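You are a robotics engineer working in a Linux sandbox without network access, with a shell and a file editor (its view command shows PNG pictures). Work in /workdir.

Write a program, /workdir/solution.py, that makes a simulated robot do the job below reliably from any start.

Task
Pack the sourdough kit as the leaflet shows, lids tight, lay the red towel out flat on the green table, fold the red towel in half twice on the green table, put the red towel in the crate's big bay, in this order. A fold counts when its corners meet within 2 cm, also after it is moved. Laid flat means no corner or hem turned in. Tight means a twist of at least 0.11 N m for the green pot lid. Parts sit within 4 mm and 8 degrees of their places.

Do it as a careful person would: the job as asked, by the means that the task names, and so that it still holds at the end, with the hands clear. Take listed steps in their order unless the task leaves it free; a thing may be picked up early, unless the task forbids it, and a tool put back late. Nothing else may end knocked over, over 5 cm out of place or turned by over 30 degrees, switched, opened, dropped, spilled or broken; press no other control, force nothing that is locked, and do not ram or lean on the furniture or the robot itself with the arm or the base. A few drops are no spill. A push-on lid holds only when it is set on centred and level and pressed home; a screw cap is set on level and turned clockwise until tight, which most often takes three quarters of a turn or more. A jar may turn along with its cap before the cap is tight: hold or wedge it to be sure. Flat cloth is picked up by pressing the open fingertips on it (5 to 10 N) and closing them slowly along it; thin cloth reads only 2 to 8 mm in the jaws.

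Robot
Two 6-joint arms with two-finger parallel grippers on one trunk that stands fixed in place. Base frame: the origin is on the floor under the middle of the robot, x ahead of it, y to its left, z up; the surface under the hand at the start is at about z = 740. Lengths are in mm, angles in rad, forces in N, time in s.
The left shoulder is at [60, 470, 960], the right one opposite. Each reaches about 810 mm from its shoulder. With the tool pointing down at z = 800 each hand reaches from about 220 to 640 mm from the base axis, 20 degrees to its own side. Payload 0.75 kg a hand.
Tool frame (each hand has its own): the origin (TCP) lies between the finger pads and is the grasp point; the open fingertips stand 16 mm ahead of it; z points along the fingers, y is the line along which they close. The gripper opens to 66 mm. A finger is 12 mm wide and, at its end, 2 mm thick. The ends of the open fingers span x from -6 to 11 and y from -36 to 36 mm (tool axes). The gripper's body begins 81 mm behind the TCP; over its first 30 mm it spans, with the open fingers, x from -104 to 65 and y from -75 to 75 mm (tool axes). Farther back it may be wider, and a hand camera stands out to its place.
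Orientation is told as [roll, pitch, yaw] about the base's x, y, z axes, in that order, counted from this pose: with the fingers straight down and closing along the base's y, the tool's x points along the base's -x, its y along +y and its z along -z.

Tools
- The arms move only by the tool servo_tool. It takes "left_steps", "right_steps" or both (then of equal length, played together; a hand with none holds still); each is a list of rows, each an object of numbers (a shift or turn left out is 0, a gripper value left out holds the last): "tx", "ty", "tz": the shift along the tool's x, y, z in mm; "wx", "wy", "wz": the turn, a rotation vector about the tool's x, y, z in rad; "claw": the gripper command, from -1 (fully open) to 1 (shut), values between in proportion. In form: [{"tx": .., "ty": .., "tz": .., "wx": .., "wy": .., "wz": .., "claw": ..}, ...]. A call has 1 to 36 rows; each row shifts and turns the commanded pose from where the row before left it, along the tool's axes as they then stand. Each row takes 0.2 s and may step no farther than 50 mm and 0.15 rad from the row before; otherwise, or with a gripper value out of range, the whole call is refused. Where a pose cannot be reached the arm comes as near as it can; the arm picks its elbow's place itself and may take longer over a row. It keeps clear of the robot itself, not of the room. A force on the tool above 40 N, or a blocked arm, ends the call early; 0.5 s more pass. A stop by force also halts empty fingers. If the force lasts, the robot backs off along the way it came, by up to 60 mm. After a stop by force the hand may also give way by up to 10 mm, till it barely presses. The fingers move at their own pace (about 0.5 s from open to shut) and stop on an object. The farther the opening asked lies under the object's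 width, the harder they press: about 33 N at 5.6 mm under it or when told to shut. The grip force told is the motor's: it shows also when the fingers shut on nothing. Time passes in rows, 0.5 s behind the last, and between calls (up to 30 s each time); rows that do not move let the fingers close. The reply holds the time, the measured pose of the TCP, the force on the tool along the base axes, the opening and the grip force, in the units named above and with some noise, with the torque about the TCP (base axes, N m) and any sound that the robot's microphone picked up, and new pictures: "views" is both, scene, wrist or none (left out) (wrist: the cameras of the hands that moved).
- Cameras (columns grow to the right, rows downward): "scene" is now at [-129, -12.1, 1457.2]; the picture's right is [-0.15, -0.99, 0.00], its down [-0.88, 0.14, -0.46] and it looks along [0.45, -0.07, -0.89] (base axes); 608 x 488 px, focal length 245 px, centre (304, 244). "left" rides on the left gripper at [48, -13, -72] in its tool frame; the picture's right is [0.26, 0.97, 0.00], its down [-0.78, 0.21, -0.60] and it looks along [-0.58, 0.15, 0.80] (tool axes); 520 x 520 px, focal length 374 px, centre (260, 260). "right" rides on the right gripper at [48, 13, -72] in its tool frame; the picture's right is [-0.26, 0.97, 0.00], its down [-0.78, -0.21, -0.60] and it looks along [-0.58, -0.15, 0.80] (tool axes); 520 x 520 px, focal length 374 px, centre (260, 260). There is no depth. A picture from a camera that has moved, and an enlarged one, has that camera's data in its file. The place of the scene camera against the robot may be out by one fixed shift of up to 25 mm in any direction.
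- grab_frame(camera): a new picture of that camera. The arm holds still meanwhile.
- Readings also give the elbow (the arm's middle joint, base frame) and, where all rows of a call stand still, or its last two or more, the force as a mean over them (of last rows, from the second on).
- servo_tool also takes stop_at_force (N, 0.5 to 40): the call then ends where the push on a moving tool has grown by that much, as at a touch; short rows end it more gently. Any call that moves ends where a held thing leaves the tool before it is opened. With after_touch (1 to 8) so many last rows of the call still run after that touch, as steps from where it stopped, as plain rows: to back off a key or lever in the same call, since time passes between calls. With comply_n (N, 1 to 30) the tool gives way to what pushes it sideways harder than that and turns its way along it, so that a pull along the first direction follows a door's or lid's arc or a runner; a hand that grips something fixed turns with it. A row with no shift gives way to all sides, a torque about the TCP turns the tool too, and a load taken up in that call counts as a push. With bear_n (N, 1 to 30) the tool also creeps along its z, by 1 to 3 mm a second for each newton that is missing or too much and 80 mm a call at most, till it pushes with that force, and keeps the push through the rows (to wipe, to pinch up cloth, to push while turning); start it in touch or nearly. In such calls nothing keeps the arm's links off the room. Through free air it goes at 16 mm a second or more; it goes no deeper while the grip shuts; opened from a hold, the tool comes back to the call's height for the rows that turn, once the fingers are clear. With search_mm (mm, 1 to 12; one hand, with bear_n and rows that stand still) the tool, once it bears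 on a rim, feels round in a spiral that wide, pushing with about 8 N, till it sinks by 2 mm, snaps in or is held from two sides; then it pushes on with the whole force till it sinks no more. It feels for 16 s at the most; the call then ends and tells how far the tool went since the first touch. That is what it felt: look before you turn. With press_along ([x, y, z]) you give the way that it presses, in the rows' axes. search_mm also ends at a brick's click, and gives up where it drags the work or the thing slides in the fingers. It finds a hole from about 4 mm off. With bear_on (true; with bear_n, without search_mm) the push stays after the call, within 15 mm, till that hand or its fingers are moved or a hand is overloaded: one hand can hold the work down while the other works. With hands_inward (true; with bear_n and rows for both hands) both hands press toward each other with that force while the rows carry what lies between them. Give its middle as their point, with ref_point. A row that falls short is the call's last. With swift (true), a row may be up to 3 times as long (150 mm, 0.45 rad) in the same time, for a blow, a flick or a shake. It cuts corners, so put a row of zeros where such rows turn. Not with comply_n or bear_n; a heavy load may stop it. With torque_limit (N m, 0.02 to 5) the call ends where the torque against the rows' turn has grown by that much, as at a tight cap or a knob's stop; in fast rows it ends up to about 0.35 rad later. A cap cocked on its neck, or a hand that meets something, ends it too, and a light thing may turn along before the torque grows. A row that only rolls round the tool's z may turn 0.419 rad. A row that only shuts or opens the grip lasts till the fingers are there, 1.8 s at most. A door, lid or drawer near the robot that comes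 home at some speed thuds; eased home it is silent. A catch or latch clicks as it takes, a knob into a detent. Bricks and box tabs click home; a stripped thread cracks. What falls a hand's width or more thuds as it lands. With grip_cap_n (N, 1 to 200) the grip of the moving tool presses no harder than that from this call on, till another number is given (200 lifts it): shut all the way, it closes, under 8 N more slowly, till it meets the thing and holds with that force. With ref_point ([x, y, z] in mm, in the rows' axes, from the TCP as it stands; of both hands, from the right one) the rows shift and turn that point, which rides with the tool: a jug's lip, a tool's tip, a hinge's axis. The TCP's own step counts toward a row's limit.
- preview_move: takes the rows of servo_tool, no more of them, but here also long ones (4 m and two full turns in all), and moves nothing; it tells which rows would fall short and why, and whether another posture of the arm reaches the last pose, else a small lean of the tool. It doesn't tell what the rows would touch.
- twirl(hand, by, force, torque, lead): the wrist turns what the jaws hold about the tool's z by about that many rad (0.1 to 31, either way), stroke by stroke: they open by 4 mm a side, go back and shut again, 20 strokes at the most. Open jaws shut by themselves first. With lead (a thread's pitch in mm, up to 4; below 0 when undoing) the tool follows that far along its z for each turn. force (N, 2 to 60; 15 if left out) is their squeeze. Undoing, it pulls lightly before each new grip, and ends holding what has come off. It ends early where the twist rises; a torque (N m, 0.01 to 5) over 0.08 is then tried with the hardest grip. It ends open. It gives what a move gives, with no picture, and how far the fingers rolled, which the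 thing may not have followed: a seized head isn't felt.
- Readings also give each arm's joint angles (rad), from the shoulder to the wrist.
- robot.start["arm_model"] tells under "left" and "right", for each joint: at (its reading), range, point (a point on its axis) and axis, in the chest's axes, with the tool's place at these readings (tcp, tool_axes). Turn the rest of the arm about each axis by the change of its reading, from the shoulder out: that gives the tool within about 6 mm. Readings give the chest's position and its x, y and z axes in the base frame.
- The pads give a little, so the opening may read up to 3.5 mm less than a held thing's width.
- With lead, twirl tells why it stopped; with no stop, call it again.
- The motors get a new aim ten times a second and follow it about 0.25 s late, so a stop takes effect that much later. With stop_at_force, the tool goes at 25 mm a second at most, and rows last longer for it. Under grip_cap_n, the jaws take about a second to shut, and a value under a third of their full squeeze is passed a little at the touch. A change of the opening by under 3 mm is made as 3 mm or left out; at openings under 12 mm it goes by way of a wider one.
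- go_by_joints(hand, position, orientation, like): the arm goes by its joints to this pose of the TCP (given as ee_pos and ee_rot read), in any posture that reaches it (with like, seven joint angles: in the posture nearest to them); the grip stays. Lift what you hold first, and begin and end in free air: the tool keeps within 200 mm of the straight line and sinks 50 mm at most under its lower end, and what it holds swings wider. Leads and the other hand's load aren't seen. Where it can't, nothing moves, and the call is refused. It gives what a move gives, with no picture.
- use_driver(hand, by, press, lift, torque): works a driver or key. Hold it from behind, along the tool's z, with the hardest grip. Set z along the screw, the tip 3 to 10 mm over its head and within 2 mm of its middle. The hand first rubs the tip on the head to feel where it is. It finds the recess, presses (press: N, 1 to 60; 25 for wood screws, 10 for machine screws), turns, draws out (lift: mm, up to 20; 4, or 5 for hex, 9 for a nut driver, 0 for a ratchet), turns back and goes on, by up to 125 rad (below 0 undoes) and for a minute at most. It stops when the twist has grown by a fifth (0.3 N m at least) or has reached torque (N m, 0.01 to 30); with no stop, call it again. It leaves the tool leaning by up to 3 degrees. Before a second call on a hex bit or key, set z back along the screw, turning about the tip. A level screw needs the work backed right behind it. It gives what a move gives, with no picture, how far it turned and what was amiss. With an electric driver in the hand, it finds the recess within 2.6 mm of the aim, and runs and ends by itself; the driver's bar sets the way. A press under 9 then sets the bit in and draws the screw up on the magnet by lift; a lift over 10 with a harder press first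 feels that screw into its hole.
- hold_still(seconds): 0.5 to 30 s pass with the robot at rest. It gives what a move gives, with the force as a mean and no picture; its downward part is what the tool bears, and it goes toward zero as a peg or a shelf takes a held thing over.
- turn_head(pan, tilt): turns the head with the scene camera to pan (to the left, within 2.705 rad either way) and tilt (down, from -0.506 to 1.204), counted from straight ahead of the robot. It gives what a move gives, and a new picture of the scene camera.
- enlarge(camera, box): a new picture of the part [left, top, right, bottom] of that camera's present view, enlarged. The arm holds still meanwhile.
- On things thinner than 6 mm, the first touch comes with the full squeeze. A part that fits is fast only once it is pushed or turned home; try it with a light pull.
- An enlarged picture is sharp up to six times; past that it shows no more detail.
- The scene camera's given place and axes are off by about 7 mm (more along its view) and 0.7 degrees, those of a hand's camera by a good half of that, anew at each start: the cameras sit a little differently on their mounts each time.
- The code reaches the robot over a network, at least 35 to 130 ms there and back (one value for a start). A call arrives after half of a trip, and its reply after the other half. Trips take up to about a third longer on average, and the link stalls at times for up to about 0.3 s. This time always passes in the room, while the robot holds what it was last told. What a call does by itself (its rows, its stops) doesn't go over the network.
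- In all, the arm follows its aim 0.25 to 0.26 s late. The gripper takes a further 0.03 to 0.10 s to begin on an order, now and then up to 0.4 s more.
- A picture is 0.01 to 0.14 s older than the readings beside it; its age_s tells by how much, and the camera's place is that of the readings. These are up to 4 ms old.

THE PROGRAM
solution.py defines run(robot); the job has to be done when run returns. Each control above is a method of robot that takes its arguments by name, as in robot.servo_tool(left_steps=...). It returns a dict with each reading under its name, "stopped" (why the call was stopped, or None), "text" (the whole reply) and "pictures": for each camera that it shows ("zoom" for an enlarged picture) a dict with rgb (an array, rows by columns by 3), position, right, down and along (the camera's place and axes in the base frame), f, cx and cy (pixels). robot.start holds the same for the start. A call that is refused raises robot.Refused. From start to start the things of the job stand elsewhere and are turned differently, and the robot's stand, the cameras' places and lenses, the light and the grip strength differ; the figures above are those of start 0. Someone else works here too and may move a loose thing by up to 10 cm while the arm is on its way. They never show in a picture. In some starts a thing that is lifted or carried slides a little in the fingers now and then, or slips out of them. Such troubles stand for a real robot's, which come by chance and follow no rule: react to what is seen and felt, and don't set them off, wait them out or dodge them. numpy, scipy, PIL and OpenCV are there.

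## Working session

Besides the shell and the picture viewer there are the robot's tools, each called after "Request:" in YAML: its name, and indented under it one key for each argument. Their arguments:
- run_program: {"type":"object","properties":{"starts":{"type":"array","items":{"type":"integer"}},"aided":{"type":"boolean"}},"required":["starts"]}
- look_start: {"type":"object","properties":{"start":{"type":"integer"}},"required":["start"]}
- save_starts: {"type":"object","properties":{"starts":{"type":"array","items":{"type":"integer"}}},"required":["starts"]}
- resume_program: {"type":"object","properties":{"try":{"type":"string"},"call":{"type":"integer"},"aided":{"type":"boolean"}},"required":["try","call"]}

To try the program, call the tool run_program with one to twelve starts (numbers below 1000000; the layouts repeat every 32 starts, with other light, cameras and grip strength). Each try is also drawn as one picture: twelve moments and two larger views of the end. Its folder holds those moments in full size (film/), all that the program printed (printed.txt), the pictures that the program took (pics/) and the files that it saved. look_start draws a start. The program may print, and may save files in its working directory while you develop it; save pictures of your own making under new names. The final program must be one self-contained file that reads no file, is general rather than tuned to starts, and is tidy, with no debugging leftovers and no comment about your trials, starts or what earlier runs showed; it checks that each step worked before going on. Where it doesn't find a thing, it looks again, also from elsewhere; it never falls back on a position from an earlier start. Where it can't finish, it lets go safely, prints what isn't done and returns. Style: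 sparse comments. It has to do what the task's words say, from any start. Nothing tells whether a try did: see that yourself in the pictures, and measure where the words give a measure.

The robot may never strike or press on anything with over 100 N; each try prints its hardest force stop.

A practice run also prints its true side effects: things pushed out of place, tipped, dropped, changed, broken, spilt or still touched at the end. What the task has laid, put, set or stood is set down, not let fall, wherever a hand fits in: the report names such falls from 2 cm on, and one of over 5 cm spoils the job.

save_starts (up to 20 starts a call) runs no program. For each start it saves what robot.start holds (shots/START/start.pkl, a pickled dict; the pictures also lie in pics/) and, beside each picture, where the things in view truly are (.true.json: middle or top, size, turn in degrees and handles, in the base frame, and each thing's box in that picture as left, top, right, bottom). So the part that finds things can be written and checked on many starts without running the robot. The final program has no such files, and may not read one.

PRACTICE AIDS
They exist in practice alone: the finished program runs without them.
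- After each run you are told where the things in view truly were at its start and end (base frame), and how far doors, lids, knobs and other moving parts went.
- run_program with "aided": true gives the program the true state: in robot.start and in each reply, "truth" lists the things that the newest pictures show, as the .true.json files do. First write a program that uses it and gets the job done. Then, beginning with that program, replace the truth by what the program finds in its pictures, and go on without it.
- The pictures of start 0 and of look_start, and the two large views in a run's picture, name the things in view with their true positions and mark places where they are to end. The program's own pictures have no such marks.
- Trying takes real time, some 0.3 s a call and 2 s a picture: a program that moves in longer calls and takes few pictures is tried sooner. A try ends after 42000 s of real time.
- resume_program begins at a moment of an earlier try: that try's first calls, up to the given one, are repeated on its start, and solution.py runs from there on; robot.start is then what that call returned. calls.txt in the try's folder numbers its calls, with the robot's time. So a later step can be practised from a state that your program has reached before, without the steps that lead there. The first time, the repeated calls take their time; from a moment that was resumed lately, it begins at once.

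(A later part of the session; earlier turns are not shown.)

```bash
cd /workdir && cat src/70_towel.py src/75_fold.py
```

```text
# ---------------------------------------------------------------- seeing the towel

LONG, SHORT = 393.0, 353.0
STRIPES = 34.0  # their distance from the long hems
Tip = collections.namedtuple('Tip', 'point out angle hem')


def quadrangle(points):
    """The near right, far right, far left and near left corner, from a line fitted to each side."""
    box = np.c_[cv2.boxPoints(cv2.minAreaRect(np.float32(points[:, :2]))), points[:4, 2]]
    box = box[np.argsort([bearing(corner - box.mean(0)) for corner in box])]
    lines = []
    for a, b in zip(np.roll(box, 1, 0), box):
        along, inward = unit(b - a), np.cross(Z, unit(b - a))
        s, depth = (points - a) @ along, (points - a) @ inward
        near = (np.abs(s / norm(b - a) - 0.5) < 0.38) & (depth < 0.4 * depth.max())
        slope, offset = stats.siegelslopes(depth[near], s[near]) if near.sum() > 20 else (0, 0)
        normal = inward - slope * along
        lines.append(np.r_[normal[:2], -offset - normal @ a])
    meets = np.cross(lines, np.roll(lines, -1, 0))
    return np.c_[meets[:, :2] / meets[:, 2:], box[:, 2]]


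class Outline:
    """The towel's outline in a scene picture, cast on the plane at z, and its pointed places."""

    def __init__(self, view, z=TABLE + 2):
        self.red = red = morph(view.tint('red') > 0.5, cv2.MORPH_OPEN, 1)
        pale = (view.tint('table') < 0.3) & (view.rgb[..., 1] > 0.9 * np.median(view.rgb[..., 1]))
        self.view, self.stripes = view, np.float32(pale & ~red & morph(red, cv2.MORPH_CLOSE, 14))
        patches = blobs(morph(red | (self.stripes > 0), cv2.MORPH_CLOSE, 4), 3000)
        if not patches:
            raise Trouble('the towel is not in view')
        pixels = max(cv2.findContours(np.uint8(patches[0]), cv2.RETR_EXTERNAL, cv2.CHAIN_APPROX_NONE)[0], key=len)
        points = ndimage.gaussian_filter1d(view.onto(pixels[:, 0], z), 1.5, axis=0, mode='wrap')
        run = np.r_[0, np.cumsum(norm(np.diff(points, axis=0), axis=1))]
        self.points = np.stack([np.interp(np.arange(0, run[-1], 2.0), run, column) for column in points.T], 1)
        self.area = cv2.contourArea(np.float32(self.points[:, :2])) / (LONG * SHORT)
        self.corners = quadrangle(self.points)
        self.sides = norm(self.corners - np.roll(self.corners, 1, 0), axis=1)  # near, right, far, left
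        before, after = (unit(np.roll(self.points, 18 * way, 0) - np.roll(self.points, 3 * way, 0)) for way in (1, -1))
        angles = np.arctan2(np.cross(after, before)[:, 2], (before * after).sum(1)) % (2 * np.pi)
        bulge = self.points - ndimage.gaussian_filter1d(self.points, 8, axis=0, mode='wrap')
        height = norm(bulge, axis=1) * (angles < 140 * DEG)
        peaks = (height > 2) & (height == ndimage.maximum_filter1d(height, 25, mode='wrap'))
        self.tips = [self.tip(k, -unit(before[k] + after[k]), angles[k]) for k in np.flatnonzero(peaks)]
        show_outline(view, self)  #DBG

    def tip(self, k, out, angle):
        """The stripes run beside the long hem, so they end in the other edge of a true corner."""
        inside = np.roll(self.points, -k, 0) - 9 * out
        before, after = (sample(self.stripes, self.view.project(inside[way * np.arange(4, 23)])).mean() for way in (-1, 1))
        is_corner = abs(before - after) > 0.15 and 60 * DEG < angle < 125 * DEG
        hem = spin(np.sign(before - after) * 135 * DEG * Z) @ out if is_corner else None
        return Tip(self.points[k] + 1.5 * out, out, angle, hem)

    def extreme(self, way):
        """The tip that sticks out farthest that way."""
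        point = self.points[(self.points @ way).argmax()]
        close = self.points[norm(self.points - point, axis=1) < 45]
        return min([tip for tip in self.tips if norm(tip.point - point) < 25]
                   + [Tip(point, unit(point - close.mean(0)), np.pi, None)], key=lambda tip: tip.angle)

    def trailing(self, arm):
        return self.extreme(unit([-1, 0.45 * arm.sign, 0]))

    def near_tips(self):
        return [self.extreme(unit([-1, side, 0])) for side in (1, -1)]

    def middles(self):
        """The places on the near, right, far and left side that lie halfway between the very tips of the corners."""
        before, after = (unit(self.corners - np.roll(self.corners, way, 0)) for way in (1, -1))
        tips = np.array([self.points[far > far.max() - 3].mean(0) for far in unit(before + after) @ self.points.T])
        halfway = (tips + np.roll(tips, 1, 0)) / 2
        edge = self.points[cKDTree(self.points).query(halfway, 21)[1]].mean(1)
        return edge + ((halfway - edge) * before).sum(1, keepdims=True) * before

    def has_moved(self, view):
        return (morph(view.tint('red') > 0.5, cv2.MORPH_OPEN, 2) & ~morph(self.red, cv2.MORPH_DILATE, 6)).sum() > 800

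    def stripe_depths(self, left, right):
        """How far the stripes lie behind the edge between the two points, at places along it; 0 where none show."""
        edge = self.points[cKDTree(self.points).query(np.linspace(left, right, 16)[1:-1])[1]]
        depths = np.arange(0, 80, 2.0)
        marks = sample(self.stripes, self.view.project(edge[:, None] + depths[:, None] * np.cross(unit(left - right), Z)))
        return (marks.sum(1) > 3) * (marks @ depths) / (marks.sum(1) + 1e-6)

    def is_hem(self, left, right, tolerance=9):
        return (np.abs(self.stripe_depths(left, right) - STRIPES) < tolerance).mean() > 0.75

    def shows_long_hem(self):
        """Whether a long hem faces the robot, turned in or not."""
        left, right = (tip.point for tip in self.near_tips())
        return self.area > 0.5 and norm(left - right) > 0.8 * LONG and (self.stripe_depths(left, right) > 0).mean() > 0.8

    def shows_whole_hem(self):
        left, right = self.near_tips()
        return (self.area > 0.5 and abs(norm(left.point - right.point) - LONG) < 18
                and max(left.angle, right.angle) < 120 * DEG and self.is_hem(left.point, right.point))

    def flaw(self):
        """How far it strays from a four-sided shape."""
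        sides = np.vstack([np.linspace(a, b, 30) for a, b in zip(np.roll(self.corners, 1, 0), self.corners)])
        return cKDTree(self.points).query(sides)[0].max()

    def measures(self, width, depth, tolerance):
        return np.abs(self.sides - (width, depth, width, depth)).max() < tolerance

    def is_flat(self):
        return self.measures(LONG, SHORT, 16) and self.flaw() < 15 and self.is_hem(*self.corners[[3, 0]])
# ---------------------------------------------------------------- handling the towel

GAPE = 50.0
Grasp = collections.namedtuple('Grasp', 'point way play')  # the fingers close along way, give or take play degrees


def tip_grasp(tip):
    """A pinch with the outer fingertip just inside the tip; at a true corner it closes across the long hem."""
    if tip.hem is None:
        return Grasp(tip.point - (GAPE / 2 + 10) * tip.out, -tip.out, 40 if tip.angle < 75 * DEG else 90)
    side = -np.sqrt(2) * tip.out - tip.hem
    way = unit(side + 0.18 * tip.hem)
    return Grasp(tip.point + 14 * tip.hem + 6 * side + GAPE / 2 * way, way, 20)


def reaching(arm, point, R, least=0, toward=None):
    """The pose with the fingertips at the point and the axes R leant outward by as nearly least degrees as will do."""
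    axis, options = np.cross(heading(arm.radial(point) if toward is None else toward), Z), []
    for lean in sorted(range(0, 85, 2), key=lambda lean: abs(lean - least)):
        T = pose(point, spin(lean * DEG * axis) @ R) @ pose(-TIP)
        options.append((arm.strain(T), T))
        if options[-1][0] < 0.6:
            break
    return min(options, key=first)[1]


def limb(arm, T):
    """Points of the hand and the forearm."""
    q = arm.joints(T)
    elbow = arm.shoulder + spin(q[0] * Z) @ spin(q[1] * Y) @ UPPER
    core = np.vstack([np.linspace(carry(T, -110 * Z), wrist(T), 4), np.linspace(wrist(T), elbow, 10)])
    return np.vstack([carry(T, hand_points(GAPE))] + [core + 35 * way for way in (X, Y, Z, -X, -Y, -Z)])


class Hands:
    """Pinches, carries and lets go of cloth."""

    def __init__(self, rig, scene):
        self.rig, self.scene = rig, scene
        self.holding = []  # the latest last

    def span(self):
        return norm(self.holding[0].tip - self.holding[-1].tip)

    def move(self, *legs, speed=210.0, rest=0):
        arrived = self.rig.go(*legs, speed=speed, rest=rest, touching=len(legs[0]) > 1)
        log('  moved', arrived, [(arm.side, arm.miss(T), arm.width, int(180 - tilt(T) / DEG), self.rig.reply[arm.side + '_ft_force']) for arm, T in legs[-1].items()])  #DBG
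        if not arrived:
            self.jaws(self.holding, [0])
        if any(arm.width < 0.8 for arm in self.holding):
            raise Trouble('the towel slipped out of the fingers')
        if not arrived:
            self.rig.go(legs[-1], speed=speed / 2)

    def jaws(self, arms, widths, shifts=None):
        """Takes the fingers through the widths while the hands shift evenly; tells whether they got to the end."""
        rows = {arm.side + '_steps': [{**(arm.row(shifted(arm.command, shifts[arm] / len(widths))) if shifts else {}),
                                       'claw': float(1 - 2 * width / OPEN)} for width in widths] for arm in arms}
        stopped = self.rig.call('servo_tool', **rows)['stopped']
        for arm in arms if stopped else ():
            arm.resync()
        return not stopped

    def bear(self, poses, force):
        self.rig.follow({arm: arm.path(shifted(T, 8 * Z), 90) + arm.path(arm.pressing(force, T), 70, shifted(T, 8 * Z))
                         for arm, T in poses.items()}, touching=True)

    def approach(self, poses, gape):
        self.jaws(poses, [gape])
        Relief(self.scene, 'towel').travel({arm: shifted(T, 40 * Z) for arm, T in poses.items()}, 0)

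    def pinch(self, poses, ways, gape=GAPE):
        """The outer fingertips gather the cloth along the ways, or with no way both do; tells whether all hold some."""
        shut = {arm: shifted(T, gape / 2 * ways[arm]) for arm, T in poses.items()}
        for _ in range(3):
            self.bear({arm: shifted(T, -gape / 2 * ways[arm]) for arm, T in shut.items()}, 9)
            if self.jaws(poses, np.linspace(gape, 0, 2 + int(gape / 10))[1:], {arm: gape / 2 * ways[arm] for arm in poses}):
                break
            gape = max(arm.width for arm in poses)
        for arm, T in shut.items(): log('pinch', arm.side, carry(T, TIP), 'lean %.0f' % (180 - tilt(T) / DEG), arm.miss(T), arm.width, gape)  #DBG
        self.rig.go({arm: shifted(T, 12 * Z) for arm, T in shut.items()}, speed=50)
        self.holding += poses
        return all(arm.width > 0.8 for arm in poses)

    def smooth_out(self, poses, ways, gape=GAPE):
        """Opens the fingers while they bear down, the outer ones against the ways, which spreads the pleats again."""
        self.bear(poses, 6)
        self.jaws(poses, np.linspace(12, gape, 6), {arm: -(gape / 2 + 4) * way for arm, way in ways.items()})
        log('  smoothed', [(arm.side, arm.miss(T), arm.width) for arm, T in poses.items()])  #DBG
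        self.withdraw(poses)

    def slip_off(self, way):
        """Opens the fingers a little and goes on that way, so that the pleat falls forward."""
        self.jaws(self.holding, (14, 24))
        self.withdraw(self.holding, (14 * way + 6 * Z, 30 * way + 45 * Z))

    def let_go(self, arms):
        """Lowers what these hands hold, and opens them there."""
        relief, goals = Relief(self.scene, 'towel'), {}
        for arm in set(arms) & set(self.holding):
            room = -relief.depths(carry(arm.tool, hand_points(GAPE)))[2]
            if room > 30:
                goals[arm] = reaching(arm, arm.tip - (room - 15) * Z, arm.tool[:3, :3])
        if goals:
            self.rig.go(goals)
        self.jaws(arms, [GAPE])
        self.withdraw(arms)

    def withdraw(self, arms, steps=(20 * Z,)):
        self.holding = [arm for arm in self.holding if arm not in arms]
        legs = [{arm: shifted(arm.tool, step) for arm in arms} for step in steps]
        self.rig.go(*legs, {arm: T @ pose(-40 * Z) for arm, T in legs[-1].items()}, speed=130)
        self.rig.park(arms)

    def recover(self):
        """Takes away the hands that hold nothing."""
        self.holding = [arm for arm in self.holding if arm.width > 0.8]
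        empty = [arm for arm in self.rig.arms if arm not in self.holding]
        if empty:
            self.let_go(empty)


class Drape:
    """The towel as both hands hold it on a line, with cloth that long hanging from them.

    The line is given by its middle and by the bearing across it, away from the robot."""

    def __init__(self, hands, length, at_edge=False, splay=-90 * DEG):
        self.hands, self.arms = hands, hands.rig.arms
        self.length, self.drop, self.at_edge, self.splay = length, length + 12, at_edge, splay
        self.middle = self.angle = self.span = None

    def poses(self, middle, angle, wider=0):
        """Close together the hands lean apart, the far-reaching one more."""
        crowded, aside = np.interp(self.span, (170, 290), (1, 0)), np.clip(middle[1] / 20, -9, 9)
        return {arm: reaching(arm, middle + arm.sign * (self.span / 2 + wider) * heading(angle + np.pi / 2),
                              downward(angle + arm.sign * self.splay, crowded * (23 - arm.sign * aside) * DEG))
                for arm in self.arms}

    def ways(self):
        return {arm: self.at_edge * heading(self.angle - arm.sign * (np.pi / 2 - abs(self.splay))) for arm in self.arms}

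    def approach(self, left, right):
        self.middle, self.span = np.r_[(left + right)[:2] / 2, TABLE + 2], max(norm(left - right), 140)
        self.angle = bearing(np.cross(left - right, Z))
        self.hands.approach(self.poses(self.middle + 30 * Z, self.angle, 30 * (self.span < 250)), GAPE)

    def pick_up(self):
        poses, ways = self.poses(self.middle, self.angle), self.ways()
        self.hands.move({arm: shifted(T, 35 * Z) for arm, T in poses.items()}, speed=120)
        held = self.hands.pinch(poses, ways)
        left, right = (carry(poses[arm], TIP) + GAPE / 2 * ways[arm] for arm in self.arms)
        self.middle, self.span = (left + right) / 2 + 12 * Z, norm(left - right)
        if held:
            self.span *= 1.022
            self.sweep(self.middle, self.angle, *[(0.3 * z * self.at_edge, z) for z in (70, self.drop + 40)])
        else:
            self.smooth_out()
        return held

    def sweep(self, origin, angle, *offsets, speed=150, rest=0):
        """Takes the line through places given by how far they lie behind and above the origin."""
        legs = []
        for behind, above in offsets:
            middle = origin + behind * heading(angle) + above * Z
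            count = int(max(norm(middle - self.middle) / (0.2 * speed), abs(angle - self.angle) / 0.09)) + 2
            legs += list(map(self.poses, np.linspace(self.middle, middle, count), np.linspace(self.angle, angle, count)))[1:]
            self.middle, self.angle = middle, angle
        self.hands.move(*legs, speed=240, rest=rest)

    def hover(self, end, angle):
        self.sweep(end, angle, (self.length - 10, self.drop + 55), rest=2)

    def lay(self, end, angle, lead):
        """Lays the cloth down toward the end; its lowest edge lands too far off by lead and is drawn straight."""
        far, drop = self.length + lead, self.drop
        self.hover(end, angle)
        self.sweep(end, angle, (far, drop + 12), rest=2)
        snap(self.hands.rig, 'hung')  #DBG
        self.sweep(end, angle, (far - .15 * drop, .95 * drop), (far - .42 * drop, .72 * drop), (20, 30), (0, 14))
        snap(self.hands.rig, 'laid')  #DBG
        if self.at_edge:
            self.smooth_out()
        else:
            self.hands.slip_off(-heading(angle))

    def smooth_out(self):
        self.span -= 4
        self.hands.smooth_out(self.poses(self.middle - 12 * Z, self.angle), self.ways())


class Folder:
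    """Works in a lane of the table to the left of the crate; its origin is the middle of the flat towel's near hem."""

    def __init__(self, rig, scene):
        self.rig, self.scene, self.hands = rig, scene, Hands(rig, scene)
        self.rounds = iter(range(36))

    @property
    def origin(self):
        crate = carry(self.scene.crate.T, CRATE_CORNERS)[:, 1].max()
        return np.array([max(self.scene.table.foot[0] - 340, 268), np.clip(crate + 245, 30, 120), TABLE])

    def picture(self):
        return self.rig.overview(self.origin + [[-25, -400, 0], [-25, 400, 0], [480, 0, 0]], 1040)

    def look(self, height=2):
        return Outline(self.picture(), TABLE + height)

    def pinching(self, arm, grasp, relief):
        """The cost and the tool pose of the best way to make that pinch."""
        others = [cKDTree(limb(other, other.tool)) for other in self.hands.holding if other is not arm]
        options = []
        for half, off in itertools.product((-90, 90), range(-grasp.play, grasp.play + 1, 10)):
            yaw = bearing(grasp.way) + (half + off) * DEG
            for least in (0, 14, 28):
                T = reaching(arm, grasp.point, downward(yaw), least, yaw)
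                cost = relief.cost(arm, shifted(T, 6 * Z), hand_points(GAPE), 35) / 3 + abs(off) + (180 - tilt(T) / DEG) / 2
                if cost < np.inf and all(other.query(limb(arm, T))[0].min() > 20 for other in others):
                    options.append((cost + 15 * abs(wrap(yaw - arm.radial(grasp.point))), T))
                    break
        return min(options, key=first, default=(np.inf, None))

    def pinch(self, plan):
        """Pinches the towel where plan(outline) says, farther in after each miss."""
        relief = Relief(self.scene, 'towel')
        for gape in (GAPE, GAPE + 8, OPEN):
            poses, ways = {}, {}
            for arm, grasp in plan(self.look()).items():
                point = grasp.point + 0.7 * (gape - GAPE) * grasp.way
                cost, poses[arm] = self.pinching(arm, grasp._replace(point=point), relief)
                if cost == np.inf:
                    raise Trouble('the towel cannot be reached')
                ways[arm] = poses[arm][:3, 1] * np.sign(poses[arm][:3, 1] @ grasp.way)
            self.hands.approach(poses, gape)
            if self.hands.pinch(poses, ways, gape):
                return
            self.hands.let_go(poses)
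        raise Trouble('the fingers miss the towel')

    def first_grip(self, outline):
        """Both near corners if the towel lies fairly open, or else its handiest tip."""
        relief = Relief(self.scene, 'towel')
        both = {arm: tip_grasp(tip) for arm, tip in zip(self.rig.arms, outline.near_tips())}
        if ((outline.area > 0.6 or outline.shows_long_hem()) and norm(np.subtract(*[g.point for g in both.values()])) > 240
                and all(self.pinching(arm, grasp, relief)[0] < np.inf for arm, grasp in both.items())):
            return both
        tips = sorted(outline.tips, key=lambda tip: tip.angle)[:3]
        tips += [outline.extreme(way)._replace(angle=np.pi, hem=None) for way in (Y, -Y, -X)]
        _, arm, tip = min(((self.pinching(arm, tip_grasp(tip), relief)[0] / 3 + tip.angle / DEG + 30 * (tip.hem is None)
                            + 100 * (tip.point[0] < 265), arm, tip) for arm in self.rig.arms for tip in tips), key=first)
        return {arm: tip_grasp(tip)}

    def regrip(self, outline):
        """A hand takes the trailing corner on its side: the free hand, or else the one with the older grip.

        Where the towel hangs by a diagonal, that hand holds on toward which the corner's long hem runs."""
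        holding = self.hands.holding
        arm, keeper = sorted(self.rig.arms, key=lambda arm: arm is holding[-1])
        if arm in holding:
            if outline.shows_long_hem():
                return self.hands.let_go(self.rig.arms)
            if self.hands.span() > LONG:
                hems = {arm: outline.trailing(arm).hem for arm in (arm, keeper)}
                arm = next((arm for arm, hem in hems.items() if hem is not None and hem[1] * arm.sign < 0), arm)
            self.hands.let_go([arm])
            if outline.area < 0.38:
                return
        self.pinch(lambda outline: {arm: tip_grasp(outline.trailing(arm))})

    def hanging(self, x, ys, z, least=0):
        return {arm: reaching(arm, np.array([x, y, TABLE + max(z, 15)]), downward(-arm.sign * 50 * DEG), least)
                for arm, y in ys.items()}

    def stretch(self):
        """Moves the hands apart till the towel holds them back; returns their places across the lane."""
        middle, span = self.origin[1], max(self.hands.span(), 200)
        while span < 520:
            self.hands.move(self.hanging(430, {arm: middle + arm.sign * span / 2 for arm in self.rig.arms}, 420))
            if self.hands.span() < span - 8:
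                break
            span += 20
        log('span', span, self.hands.span())  #DBG
        return {arm: middle + arm.sign * (self.hands.span() / 2 + 1) for arm in self.rig.arms}

    def hanging_length(self):
        outline, top = self.look(), self.hands.holding[0].tip
        eye, lowest = outline.view.eye, outline.extreme(-X).point
        bottom = eye + (lowest - eye) * (top[0] - 8 - eye[0]) / (lowest[0] - eye[0])
        log('length', top[2] - bottom[2], top)  #DBG
        return np.clip(top[2] - bottom[2], 150, 490)

    def trail(self):
        """Lets the towel hang and draws it away over the table, so that its lowest part trails toward the robot."""
        holding = self.hands.holding
        top = max(arm.tip[2] for arm in holding) + 60
        self.hands.move({arm: reaching(arm, np.r_[arm.tip[:2], top], arm.tool[:3, :3]) for arm in holding})
        if len(holding) == 1:
            lanes = [{holding[0]: holding[0].sign * y} for y in (70, 0, 0, 40, 130)]
            self.hands.move(self.hanging(390, lanes.pop(0), 540), rest=3)
        else:
            lanes = [self.stretch()] * 4
        length = self.hanging_length()
        self.hands.move(self.hanging(232, lanes[0], length + 35), rest=3)
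        self.hands.move(*[self.hanging(x, ys, length + z, 24)
                          for (x, z), ys in zip(((240, 15), (410, -65), (583, -290)), lanes[1:])], speed=160)

    def lift(self, drape, plan, height=2):
        """Lifts the towel by the two points that plan(outline, deeper) gives, farther in after each miss."""
        for deeper in (0, 2, 4, 6):
            outline = self.look(height)
            drape.approach(*plan(outline, deeper))
            if outline.has_moved(self.picture()):
                log('MOVED')  #DBG
                self.rig.park()
            elif drape.pick_up():
                return drape
        raise Trouble('the fingers miss the towel')

    def lay_out(self):
        """Lifts the towel by its near corners and draws it over the table toward the robot."""
        def plan(outline, deeper):
            left, right = (tip.point for tip in outline.near_tips())
            along = (26 + deeper) * unit(left - right)
            return left + np.cross(along, Z) - along, right + np.cross(along, Z) + along

        self.lift(Drape(self.hands, SHORT - 44, True, 45 * DEG), plan).lay(self.origin + 44 * X, 0, 25)

    def iron(self, outline):
        """Strokes the far corners flat: the inner fingertip pins the cloth, the outer one skims over it."""
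        relief, poses, ways = Relief(self.scene, 'towel'), {}, {}
        for arm, corner in zip(self.rig.arms, outline.corners[[2, 1]]):
            way = unit(outline.corners.mean(0) - corner)
            cost, T = self.pinching(arm, Grasp(corner + 20 * way, way, 30), relief)
            if cost < np.inf:
                ways[arm] = way = unit(T[:3, 1] * (T[:3, 1] @ way))
                poses[arm] = pose(corner + 54 * way, spin(3 * DEG * np.cross(Z, way)) @ T[:3, :3]) @ pose(-TIP)
        if poses:
            self.hands.approach(poses, 0)
            self.hands.smooth_out(poses, ways, 56)

    def flatten(self):
        laid = 0
        for _ in self.rounds:
            try:
                outline = self.look()
                if self.hands.holding:
                    self.regrip(outline)
                elif outline.is_flat():
                    return
                elif outline.shows_whole_hem() and laid < 2:
                    laid += 1
                    self.lay_out()
                    outline = self.look()
                    if outline.measures(LONG, SHORT, 22):
                        self.iron(outline)
                else:
                    laid = 0
                    self.pinch(self.first_grip)
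            except Trouble as trouble:
                log('TROUBLE', trouble)  #DBG
                self.hands.recover()
            while self.hands.holding:
                try:
                    self.trail()
                    break
                except Trouble as trouble:
                    log('TROUBLE', trouble)  #DBG
                    self.hands.let_go(sorted(self.hands.holding, key=lambda arm: arm.width)[:1])
        raise Trouble('the towel does not lie flat')

    def halve(self, length, sides, margins, spine, angle, height):
        """Lifts the towel by the middles of two sides, so that both halves hang, and lays them down together."""
        def plan(outline, deeper):
            left, right = outline.middles()[sides]
            along = unit(left - right)
            return np.array([left - (margins[0] + deeper) * along, right + margins[1] * along]) + 2.5 * np.cross(along, Z)

        self.lift(Drape(self.hands, (length - GAPE) / 2), plan, height).lay(spine + GAPE / 2 * heading(angle), angle, 20)
        return self.look(height + 3)

    def fold_lengthwise(self):
        """Leaves the doubled towel aslant, so that each hand reaches the middle of one long side."""
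        x = max(self.origin[0] + 65, 355)
        outline = self.halve(SHORT, [3, 1], (18, 18), np.array([x, 1.3 * x - 376, TABLE]), 25 * DEG, 2)
        log('fold1', np.int32(outline.stripe_depths(*outline.corners[[1, 2]])))  #DBG

    def fold_across(self):
        self.halve(LONG, [2, 0], (20, 12), np.array([max(self.origin[0] + 20, 330), 155, TABLE]), -15 * DEG, 5)

    def stow(self):
        """Lifts the folded towel by its last fold and lays it into the bay."""
        def plan(outline, deeper):
            left, right = outline.corners[[3, 0]]
            along = unit(left - right)
            return np.array([left - 20 * along, right + 12 * along]) + (GAPE / 2 + 10 + deeper) * np.cross(along, Z)

        crate = self.scene.crate
        angle = (bearing(crate.T[:3, 0]) + 30 * DEG) % (np.pi / 2) - 30 * DEG
        drape = self.lift(Drape(self.hands, LONG / 2 - GAPE - 10, True), plan, 8)
        drape.lay(carry(crate.T, Crate.BAY) - (drape.length - LONG / 4) * heading(angle), angle, 10)
        self.look(12)
```

```bash
cd /workdir && sed -n 298,362p src/20_view.py; cat src/50_scene.py src/55_plan.py
```

```text
            inside, outside = sample(view.tint(tint), at - out), sample(view.tint(tint), at + out)
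            if tint == 'wood':
                darker = sample(view.rgb, at + out)[..., 0] / (sample(view.rgb, at - out)[..., 0] + 1)
                outside = outside * np.clip(5 * darker - 3.7, 0, 1)
            score += (inside * (1 - outside) * sample(view.clear, at + out)).sum(1)
            count += at.shape[1]
    best = score.argmax()
    return score[best] / count, shifts[best, 0]


def slide(view, thing, poses, shifts):
    """Leaves the thing at the pose and shift whose outline lies best on the picture's edges."""
    soft = cv2.GaussianBlur(np.log(view.rgb + 15), (0, 0), 2.5)
    slopes = [cv2.Sobel(soft, cv2.CV_32F, 1 - k, k) * view.clear[..., None] for k in (0, 1)]
    options = []
    for thing.T in poses:
        points, _, normals = (values[::3] for values in trace(view, thing))
        if len(points) > 8:
            pixels = view.project(points + shifts[:, None])
            across = norm(sum(sample(slopes[k], pixels) * normals[:, k, None] for k in (0, 1)), axis=2)
            scores = np.tanh(across / 0.5).mean(1) - 0.003 * norm(shifts, axis=1)
            options.append((scores.max(), shifted(thing.T, shifts[scores.argmax()])))
    thing.T = max(options, key=first, default=(0, thing.T))[1]


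def aim(view, things, others, reach, rolls=(0,)):
    """Turns the camera so that the outlines of the things roughly cover them."""
    start, options = view.T, []
    for roll in rolls:
        view.T = start @ pose(R=spin(roll * DEG * Z))
        score, shift = match(view, [(thing.tint, trace(view, thing, others)) for thing in things], reach, 4)
        options.append((score, view.T @ pose(R=spin(np.array([shift[1], -shift[0], 0]) * 0.85 / view.f))))
    view.T = max(options, key=first)[1]


def align(view, loose, others=(), camera=spread(0, 0, 0, 0, 0, 0), reaches=(6, 4, 2.5, 2), start=None, any_edge=False):
    """Moves the camera and the loose things ({thing: covariance}) till their edges meet the picture's.

    Returns the share of each thing's outline that was found, and the camera's new covariance."""
    bodies = [view] + list(loose)
    origins = [view.T if start is None else start] + [thing.T for thing in loose]
    prior = np.zeros((6 * len(bodies),) * 2)
    for k, covariance in enumerate([camera] + list(loose.values())):
        prior[6 * k:6 * k + 6, 6 * k:6 * k + 6] = np.linalg.inv(covariance)
    found, normal = dict.fromkeys(loose, 0.0), prior
    for reach in reaches:
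        slopes, offsets, strengths = [], [], []
        for k, thing in enumerate(loose, 1):
            points, pixels, normals = trace(view, thing, others)
            if len(points) < 4:
                continue
            offset, strength = probe(view, thing.tint, pixels, normals, reach, any_edge)
            found[thing] = ((strength > 0.3) & (np.abs(offset) < 1.5)).sum() / (len(points) + 8)
            depth = (points - view.eye) @ view.T[:3, 2]
            pull = np.c_[view.f * normals, -((pixels - view.centre) * normals).sum(1)] / depth[:, None]
            pull = pull @ view.T[:3, :3].T
            slope = np.zeros((len(points), len(prior)))
            slope[:, :6] = -np.c_[pull, np.cross(points - view.eye, pull)]
            slope[:, 6 * k:6 * k + 6] = np.c_[pull, np.cross(points - thing.foot, pull)]
            slopes.append(slope)
            offsets.append(offset)
            strengths.append(strength * (strength > 0.2))
        if not slopes:
            break
        slope, offset, strength = np.vstack(slopes), np.concatenate(offsets), np.concatenate(strengths)
# ---------------------------------------------------------------- what is on the table

POTS = (('green', 52, 62), ('yellow', 47, 56), ('purple', 42, 50), ('blue', 37, 44))
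CELL = 4.0
GRID = np.stack(np.meshgrid(np.arange(140, 1080, CELL), np.arange(-920, 800, CELL), TABLE, indexing='ij'), -1)[:, :, 0]
STILL = spread(.4, .4, 0, 0, 0, .1)
LOOSE = spread(12, 12, 0, 0, 0, 8)


def disk(radius):
    return cv2.getStructuringElement(cv2.MORPH_ELLIPSE, (2 * radius + 1,) * 2)


def morph(mask, operation, radius):
    return cv2.morphologyEx(np.uint8(mask), operation, disk(radius)) > 0


def cells(points):
    return np.clip(np.rint((points[..., :2] - GRID[0, 0, :2]) / CELL), 0, np.array(GRID.shape[:2]) - 1).astype(np.int32)


def footprint(points):
    hull = cv2.convexHull(cells(points)[:, ::-1].copy())
    return cv2.fillConvexPoly(np.zeros(GRID.shape[:2], np.float32), hull, 1.0)


class Scene:
    """The things on the table, as last seen."""

    def __init__(self, rig):
        self.rig = rig
        self.table, self.crate = Table(), Crate()
        self.pots, self.lids = [], []
        for (tint, width, height), (x, y, _) in zip(POTS, Crate.HOLES):
            r = width / 2
            self.pots.append(Thing(tint + ' pot', tint, [drum(r + .1, .4, height - 14), drum(r - 2.6, 20, height - 1.3)],
                                   [((0, 0, height), r - 4.6)], pose([x, y, Crate.FLOOR])))
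            self.lids.append(Thing(tint + ' lid', tint, [drum(r + .85, 0, 14.5)],
                                   seat=pose([x, y, Crate.FLOOR + height - 11])))
        self.brush = Thing('brush', 'wood', [drum(18.3, .4, 22), drum(19, 22, 31.5), drum(12.5, 42, 53.5)],
                           seat=pose([*Crate.HOLES[4][:2], Crate.FLOOR]))
        self.scraper = Thing('scraper', 'white', [block((-40, -2, 0), (40, 2, 60))],
                             seat=pose(Crate.SLOT + Crate.FLOOR * Z))
        self.rest = Thing('scraper rest', 'wood', [block((-40, -20, 0), (40, 20, 6)), block((-36, -7, 6), (36, 7, 18))])
        self.rest.width = 14
        self.parts = [self.scraper, self.brush] + self.pots + self.lids
        self.packed = []
        self.towel = self.leaflet = None

    @property
    def known(self):
        return [thing for thing in [self.crate, self.rest] + self.parts if thing.T is not None]

    def on_table(self, points, margin=0.0):
        return (np.abs(carry(inverse(self.table.T), points)[..., :2]) < self.table.solids[0][1][:2] - margin).all(-1)

    def overview(self):
        low, high, _ = self.table.solids[0]
        corners = [[x, y, z] for x, z in ((low[0] - 15, 0), (high[0], 45)) for y in (low[1] - 20, high[1] + 20)]
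        return self.rig.overview(carry(self.table.T, corners), 1080)

    def find_table(self):
        """Finds the table and the crate, and from their edges the scene camera's true pose."""
        self.rig.face(0.0, 0.85)
        head = self.rig.head
        patches = blobs(morph(sample(head.tint('table'), head.project(GRID)) > 0.5, cv2.MORPH_OPEN, 3), 10000)
        if not patches:
            raise Trouble('the green table is not in view')
        low, high = np.percentile(GRID[patches[0]], (0.5, 99.5), axis=0)
        self.table.T = standing([high[0] - 345, (low[1] + high[1]) / 2])
        view = self.overview()
        doubt, free = spread(1, 1, 20, 1.5, 1.5, 1.5), spread(80, 80, 0, 0, 0, 0)
        align(view, {self.table: free}, (), doubt, (40, 30, 20, 10, 6, 3), head.T)
        self.find_crate(view)
        align(view, {self.table: free, self.crate: LOOSE}, [self.crate], doubt, (4, 2, 2), head.T)
        head.T = view.T
        return view

    def best_place(self, view, thing, guesses, reach=24):
        """Tries the guessed poses and leaves the thing at the best; returns how well it fits there."""
        options = []
        others = self.known
        for thing.T in guesses:
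            score, shift = match(view, [(thing.tint, trace(view, thing, others))], reach)
            middle = thing.middle
            options.append((score, shifted(thing.T, view.onto(view.project(middle) + shift, middle[2]) - middle)))
        fits = []
        for score, thing.T in sorted(options, key=lambda option: -option[0])[:3]:
            found = align(view, {thing: LOOSE}, others)[0][thing]
            fits.append(((score + found) / 2, thing.T))
        score, thing.T = max(fits, key=first, default=(0, None))
        return score

    def find_crate(self, view):
        warm = (np.abs(view.chroma - np.float32([.28, -.42])) < (.21, .32)).all(2).astype(np.float32)
        plan = (sample(warm, view.project(GRID + 18 * Z)) > 0.5) & self.on_table(GRID)
        guesses = []
        for patch in blobs(morph(ndimage.binary_fill_holes(plan), cv2.MORPH_OPEN, 4), 2000)[:1]:
            centre, (a, b), angle = cv2.minAreaRect(np.float32(GRID[patch][:, :2]))
            guesses = [standing(centre, (angle + 90 * (a > b) + half + more) * DEG)
                       for half in (0, 180) for more in (-4, -2, 0, 2, 4)]
        if self.crate.T is not None:
            guesses.append(self.crate.T)
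        if self.best_place(view, self.crate, guesses) < 0.35:
            raise Trouble('the crate is not in view')
        self.follow_crate()

    def follow_crate(self):
        for part in self.packed:
            part.T = self.crate.T @ part.seat

    def find_part(self, view, part):
        marked = morph(view.tint(part.tint) > 0.5, cv2.MORPH_OPEN, 1)
        stats, centres = cv2.connectedComponentsWithStats(np.uint8(marked))[2:]
        z = TABLE + 6 * (part is self.scraper)
        spots = view.onto(centres[(stats[:, 4] > 120) & (stats[:, 4] < 15000)], z + part.height / 2)
        yaws = np.arange(0, 180, 15) * DEG if part is self.scraper else (0,)
        part.T = None
        score = self.best_place(view, part, [standing(spot, yaw, z) for spot in spots[self.on_table(spots)] for yaw in yaws])
        log('  find', part.name, round(score, 2))  #DBG
        if score < 0.35:
            part.T = None

    def find_clutter(self, view):
        """Estimates the heights of the towel and of the leaflet, which leans away from its foot."""
        inside = self.on_table(GRID, 12)
        self.towel = np.zeros(GRID.shape[:2], np.float32)
        red = (sample(view.tint('red'), view.project(GRID + 12 * Z)) > 0.5) & inside
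        for patch in blobs(morph(red, cv2.MORPH_CLOSE, 4), 300):
            self.towel[patch] = np.minimum(15 + 1.5 * CELL * ndimage.distance_transform_edt(patch), 60)[patch]
        self.leaflet = np.zeros_like(self.towel)
        white = (sample(view.tint('white'), view.project(GRID)) > 0.5) & inside
        for patch in blobs(morph(morph(white, cv2.MORPH_CLOSE, 1), cv2.MORPH_OPEN, 2), 1200):
            behind = np.cumsum(footprint(GRID[patch]), axis=0) * CELL
            self.leaflet = np.maximum(self.leaflet, np.minimum(2.8 * behind, 280), dtype=np.float32)

    def survey(self):
        """Looks at the whole table with the arms out of the way."""
        self.rig.park()
        if self.table.T is None:
            view = self.find_table()
        else:
            view = self.overview()
            self.find_crate(view)
        wanted = [part for part in self.pots + [self.scraper, self.brush] + self.lids
                  if part not in self.packed and all(arm.load is not part for arm in self.rig.arms)]
        for part in wanted:
            part.T = None
        for part in wanted:
            self.find_part(view, part)
            if part is self.scraper and part.T is not None:
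                self.rest.T = shifted(part.T, -6 * Z)
        align(view, {thing: LOOSE for thing in self.known if thing in wanted + [self.rest]}, self.known)
        self.find_clutter(view)
        show('survey', view, self.known + [self.table], self.known)  #DBG
        return view

    def sight(self, arm, target=None, view=None):
        """Looks through the hand's camera: places what it holds and the target, and learns the arm's errors.

        Returns the share of each thing's outline that was seen."""
        view = view or arm.picture()
        view.T = arm.mount
        Fingers(arm.width).mask(view)
        held = self.check_hold(arm, view) if arm.load and arm.load.is_round else 0
        expected, slopes = arm.camera_model()
        doubt = slopes @ arm.doubt @ slopes.T + spread(.3, .3, .3, .08, .08, .08)
        others = self.known
        marks = [thing for thing in others if all(a.load is not thing for a in self.rig.arms)]
        view.T, reaches = expected, (6, 4, 2.5, 2)
        if np.trace(doubt[3:, 3:]) > (0.8 * DEG) ** 2 or np.trace(doubt[:3, :3]) > 4 ** 2:
            aim(view, marks, others, 88, range(-9, 10, 3))
            aim(view, marks, others, 16, range(-2, 3))
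            reaches = (20, 14, 10, 8) + reaches
        elif target is not None:
            self.best_place(view, target, [target.T], 30)
        loose = {thing: LOOSE if thing is target else spread(1.5, 1.5, 1, 1, 1, .1) if thing in self.packed else STILL
                 for thing in marks}
        found, left = align(view, {**loose, self.table: spread(.4, .4, .3, 0, 0, .03)}, others, doubt, reaches, expected)
        change = gap(expected, view.T)
        if max(found.values()) > 0.6 and change @ np.linalg.solve(doubt, change) < 40:
            gain = arm.doubt @ slopes.T @ np.linalg.inv(doubt)
            arm.errors += gain @ change
            arm.doubt -= gain @ (doubt - left) @ gain.T
            arm.doubt[6:9, 6:9] += 0.02 * np.eye(3)
        log('  sight', arm.side, tw(change), 'chi %.1f' % (change @ np.linalg.solve(doubt, change)), 'held %.2f' % held, {t.name: round(float(f), 1) for t, f in found.items() if f > 0 or t is target})  #DBG
        if arm.load:
            arm.load.T, found[arm.load] = arm.tool @ arm.hold, held
        if target is not None:
            seen = arm.tool @ arm.mount @ inverse(view.T) @ target.T
            target.T = shifted(target.T, (seen[:3, 3] - target.foot) * (1, 1, 0))
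        show(arm.side, view, others + [self.table], others)  #DBG
        self.follow_crate()
        return found

    def check_hold(self, arm, view):
        """Finds how a round part sits in the fingers, where it may have slid or pivoted."""
        part = arm.load
        pivoted = [pose(PAD, spin(angle * DEG * Y)) @ pose(-PAD) @ arm.hold for angle in range(-18, 19, 3)]
        slide(view, part, pivoted, np.array([[x, 0, z] for x in range(-8, 9) for z in range(-8, 11)]))
        found = align(view, {part: spread(2, 1, 2, 2, 3, 1)}, reaches=(7, 5, 3, 2, 2), any_edge=True)[0][part]
        log('  hold', part.name, '%.2f' % found, tw(gap(arm.hold, part.T)))  #DBG
        show('hold', view, [part])  #DBG
        if found > 0.6:
            arm.hold = part.T
        part.T = arm.tool @ arm.hold
        return found

    def follow_moved_crate(self):
        """Finds the crate again near its last place, while an arm may hide some of it."""
        guesses = [self.crate.T @ pose(R=spin(angle * DEG * Z)) for angle in range(-30, 31, 3)]
        if self.best_place(self.overview(), self.crate, guesses, 120) < 0.3:
            raise Trouble('the crate is not in view')
        self.follow_crate()

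    def check_blade(self, arm):
        """Finds from the scene camera how the scraper sits in the fingers."""
        part = arm.load
        part.T = arm.tool @ arm.hold
        view = self.rig.overview(part.middle + [[-20, -20, -20], [20, 20, 20]], 1400)
        axes = np.kron(np.eye(2), part.T[:3, :3])
        found = align(view, {part: axes @ spread(6, .3, 6, .1, 8, .1) @ axes.T}, reaches=(20, 14, 9, 6, 4, 2.5))[0][part]
        log('  blade', '%.2f' % found, tw(gap(arm.hold, inverse(arm.tool) @ part.T)))  #DBG
        show('blade', view, [part])  #DBG
        if found > 0.35:
            arm.hold = inverse(arm.tool) @ part.T
        part.T = arm.tool @ arm.hold
        truth(part)  #DBG

    def calibrate(self):
        """Shows each hand's camera the things on its side from several poses."""
        parts = np.mean([part.foot for part in self.parts if part.T is not None], 0)
        marks = {self.rig.left: parts, self.rig.right: carry(self.crate.T, -80 * Y)}
        stations = []
        for turn, lean, back, z in ((0, 0, 150, 1010), (-60, 0, 120, 930), (0, 28, 190, 920), (60, 0, 120, 930)):
            goals = {}
            for arm, mark in marks.items():
                yaw = arm.radial(mark) + turn * DEG
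                spot = (mark - back * heading(yaw) - arm.shoulder)[:2]
                spot = arm.shoulder[:2] + unit(spot) * np.clip(norm(spot), 240 + 3 * lean, 430)
                goals[arm] = pose([*spot, z], downward(bearing(mark[:2] - spot + 40 * heading(yaw)[:2]), lean * DEG))
            self.rig.go(goals, rest=2)
            stations.append((self.rig.reply, {arm: arm.picture() for arm in marks}))
        for arm in marks:
            arm.find_mount([views[arm] for _, views in stations])
        for self.rig.reply, views in stations:
            for arm, view in views.items():
                self.sight(arm, view=view)
# ---------------------------------------------------------------- keeping clear

PLATE = 200, 833  # front edge and top of the plate that bears the arms
BODY = np.array([[x, y, -81.0] for x in np.linspace(-104, 65, 13) for y in np.linspace(-75, 75, 11)
                 if abs(x) < 50 or abs(y) < 40]
                + [[65, y, z] for z in np.linspace(-72, -150, 6) for y in np.linspace(-45, 45, 7)])


def hand_points(opening):
    fingers = [[x, side * (opening / 2 + y), TIP[2] - d] for d in range(0, 97, 8) for side in (-1, 1)
               for x in np.linspace(-3 - .353 * d, 10 + .196 * d, 3 + d // 30) for y in (.095 * d, 2 + .445 * d)]
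    return np.vstack([fingers, BODY])


class Relief:
    """How high things stand on the table, widened by margins of -1 to 4 cells."""

    def __init__(self, scene, *without):
        heights = TABLE + np.maximum(scene.towel * ('towel' not in without), scene.leaflet)
        heights[GRID[..., 0] < PLATE[0]] = PLATE[1]
        for thing in scene.known:
            if thing not in without:
                for corners in thing.corners():
                    corners = carry(thing.T, corners)
                    heights = np.maximum(heights, footprint(corners) * np.float32(corners[:, 2].max()))
        self.rig, self.heights = scene.rig, heights
        self.maps = np.array([cv2.erode(heights, disk(1))] + [cv2.dilate(heights, disk(margin)) for margin in range(5)])

    def depths(self, points):
        """How deep the points reach into the relief, for each margin."""
        i, j = cells(points).T
        return (self.maps[:, i, j] - points[:, 2]).max(1)

    def cost(self, arm, T, points, rise=80):
        """How awkward and how tight the pose is; about 40 at the limit of what can be done."""
        strain = max(arm.strain(T), arm.strain(shifted(T, rise * Z)))
        if strain > 1:
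            return np.inf
        depths, q = self.depths(carry(T, points)), arm.joints(T)
        return (np.inf if depths[0] > 0 else
                np.clip(depths[1:], 0, 8) @ (6, 2, 1, .5, .3) + 40 * strain ** 3 + 2 * abs(q[3]) + 1.5 * q[5] ** 2)

    def best_pose(self, arm, place, hold, opening, turns=24):
        """The cost and the tool pose of the best way to have a thing, held so, at that place."""
        points, best = hand_points(opening), (np.inf, None)
        for turn in range(turns):
            T = place @ pose(R=spin(2 * np.pi * turn / turns * Z)) @ inverse(hold)
            if abs(T[2, 1]) < 0.15:
                best = min(best, (self.cost(arm, T, points), T), key=first)
        return best

    def route(self, arm, goal):
        """Up, across over everything and down to the goal."""
        points, path = hand_points(arm.width), [arm.tool]
        if arm.load:
            points = np.vstack([points] + [carry(arm.hold, corners) for corners in arm.load.corners()])
        top = max(T[2, 3] + self.depths(carry(T, points))[-1] for T in path + arm.path(goal, 60)) + 15
        if not arm.load and norm(arm.miss(goal)[:2]) > 40:
            top = max(top, TABLE + 95)
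        for T in [shifted(T, (top - T[2, 3]) * Z) for T in (arm.tool, goal) if T[2, 3] < top] + [goal]:
            path += arm.path(T, start=path[-1])
        return path[1:]

    def travel(self, goals, rest=2):
        for _ in range(3):
            self.rig.follow({arm: self.route(arm, goal) for arm, goal in goals.items()}, rest)
            for arm in goals:
                arm.check_load()
            if all(norm(arm.miss(goal)) < 12 for arm, goal in goals.items()):
                return
        raise Trouble('an arm is held up')
```

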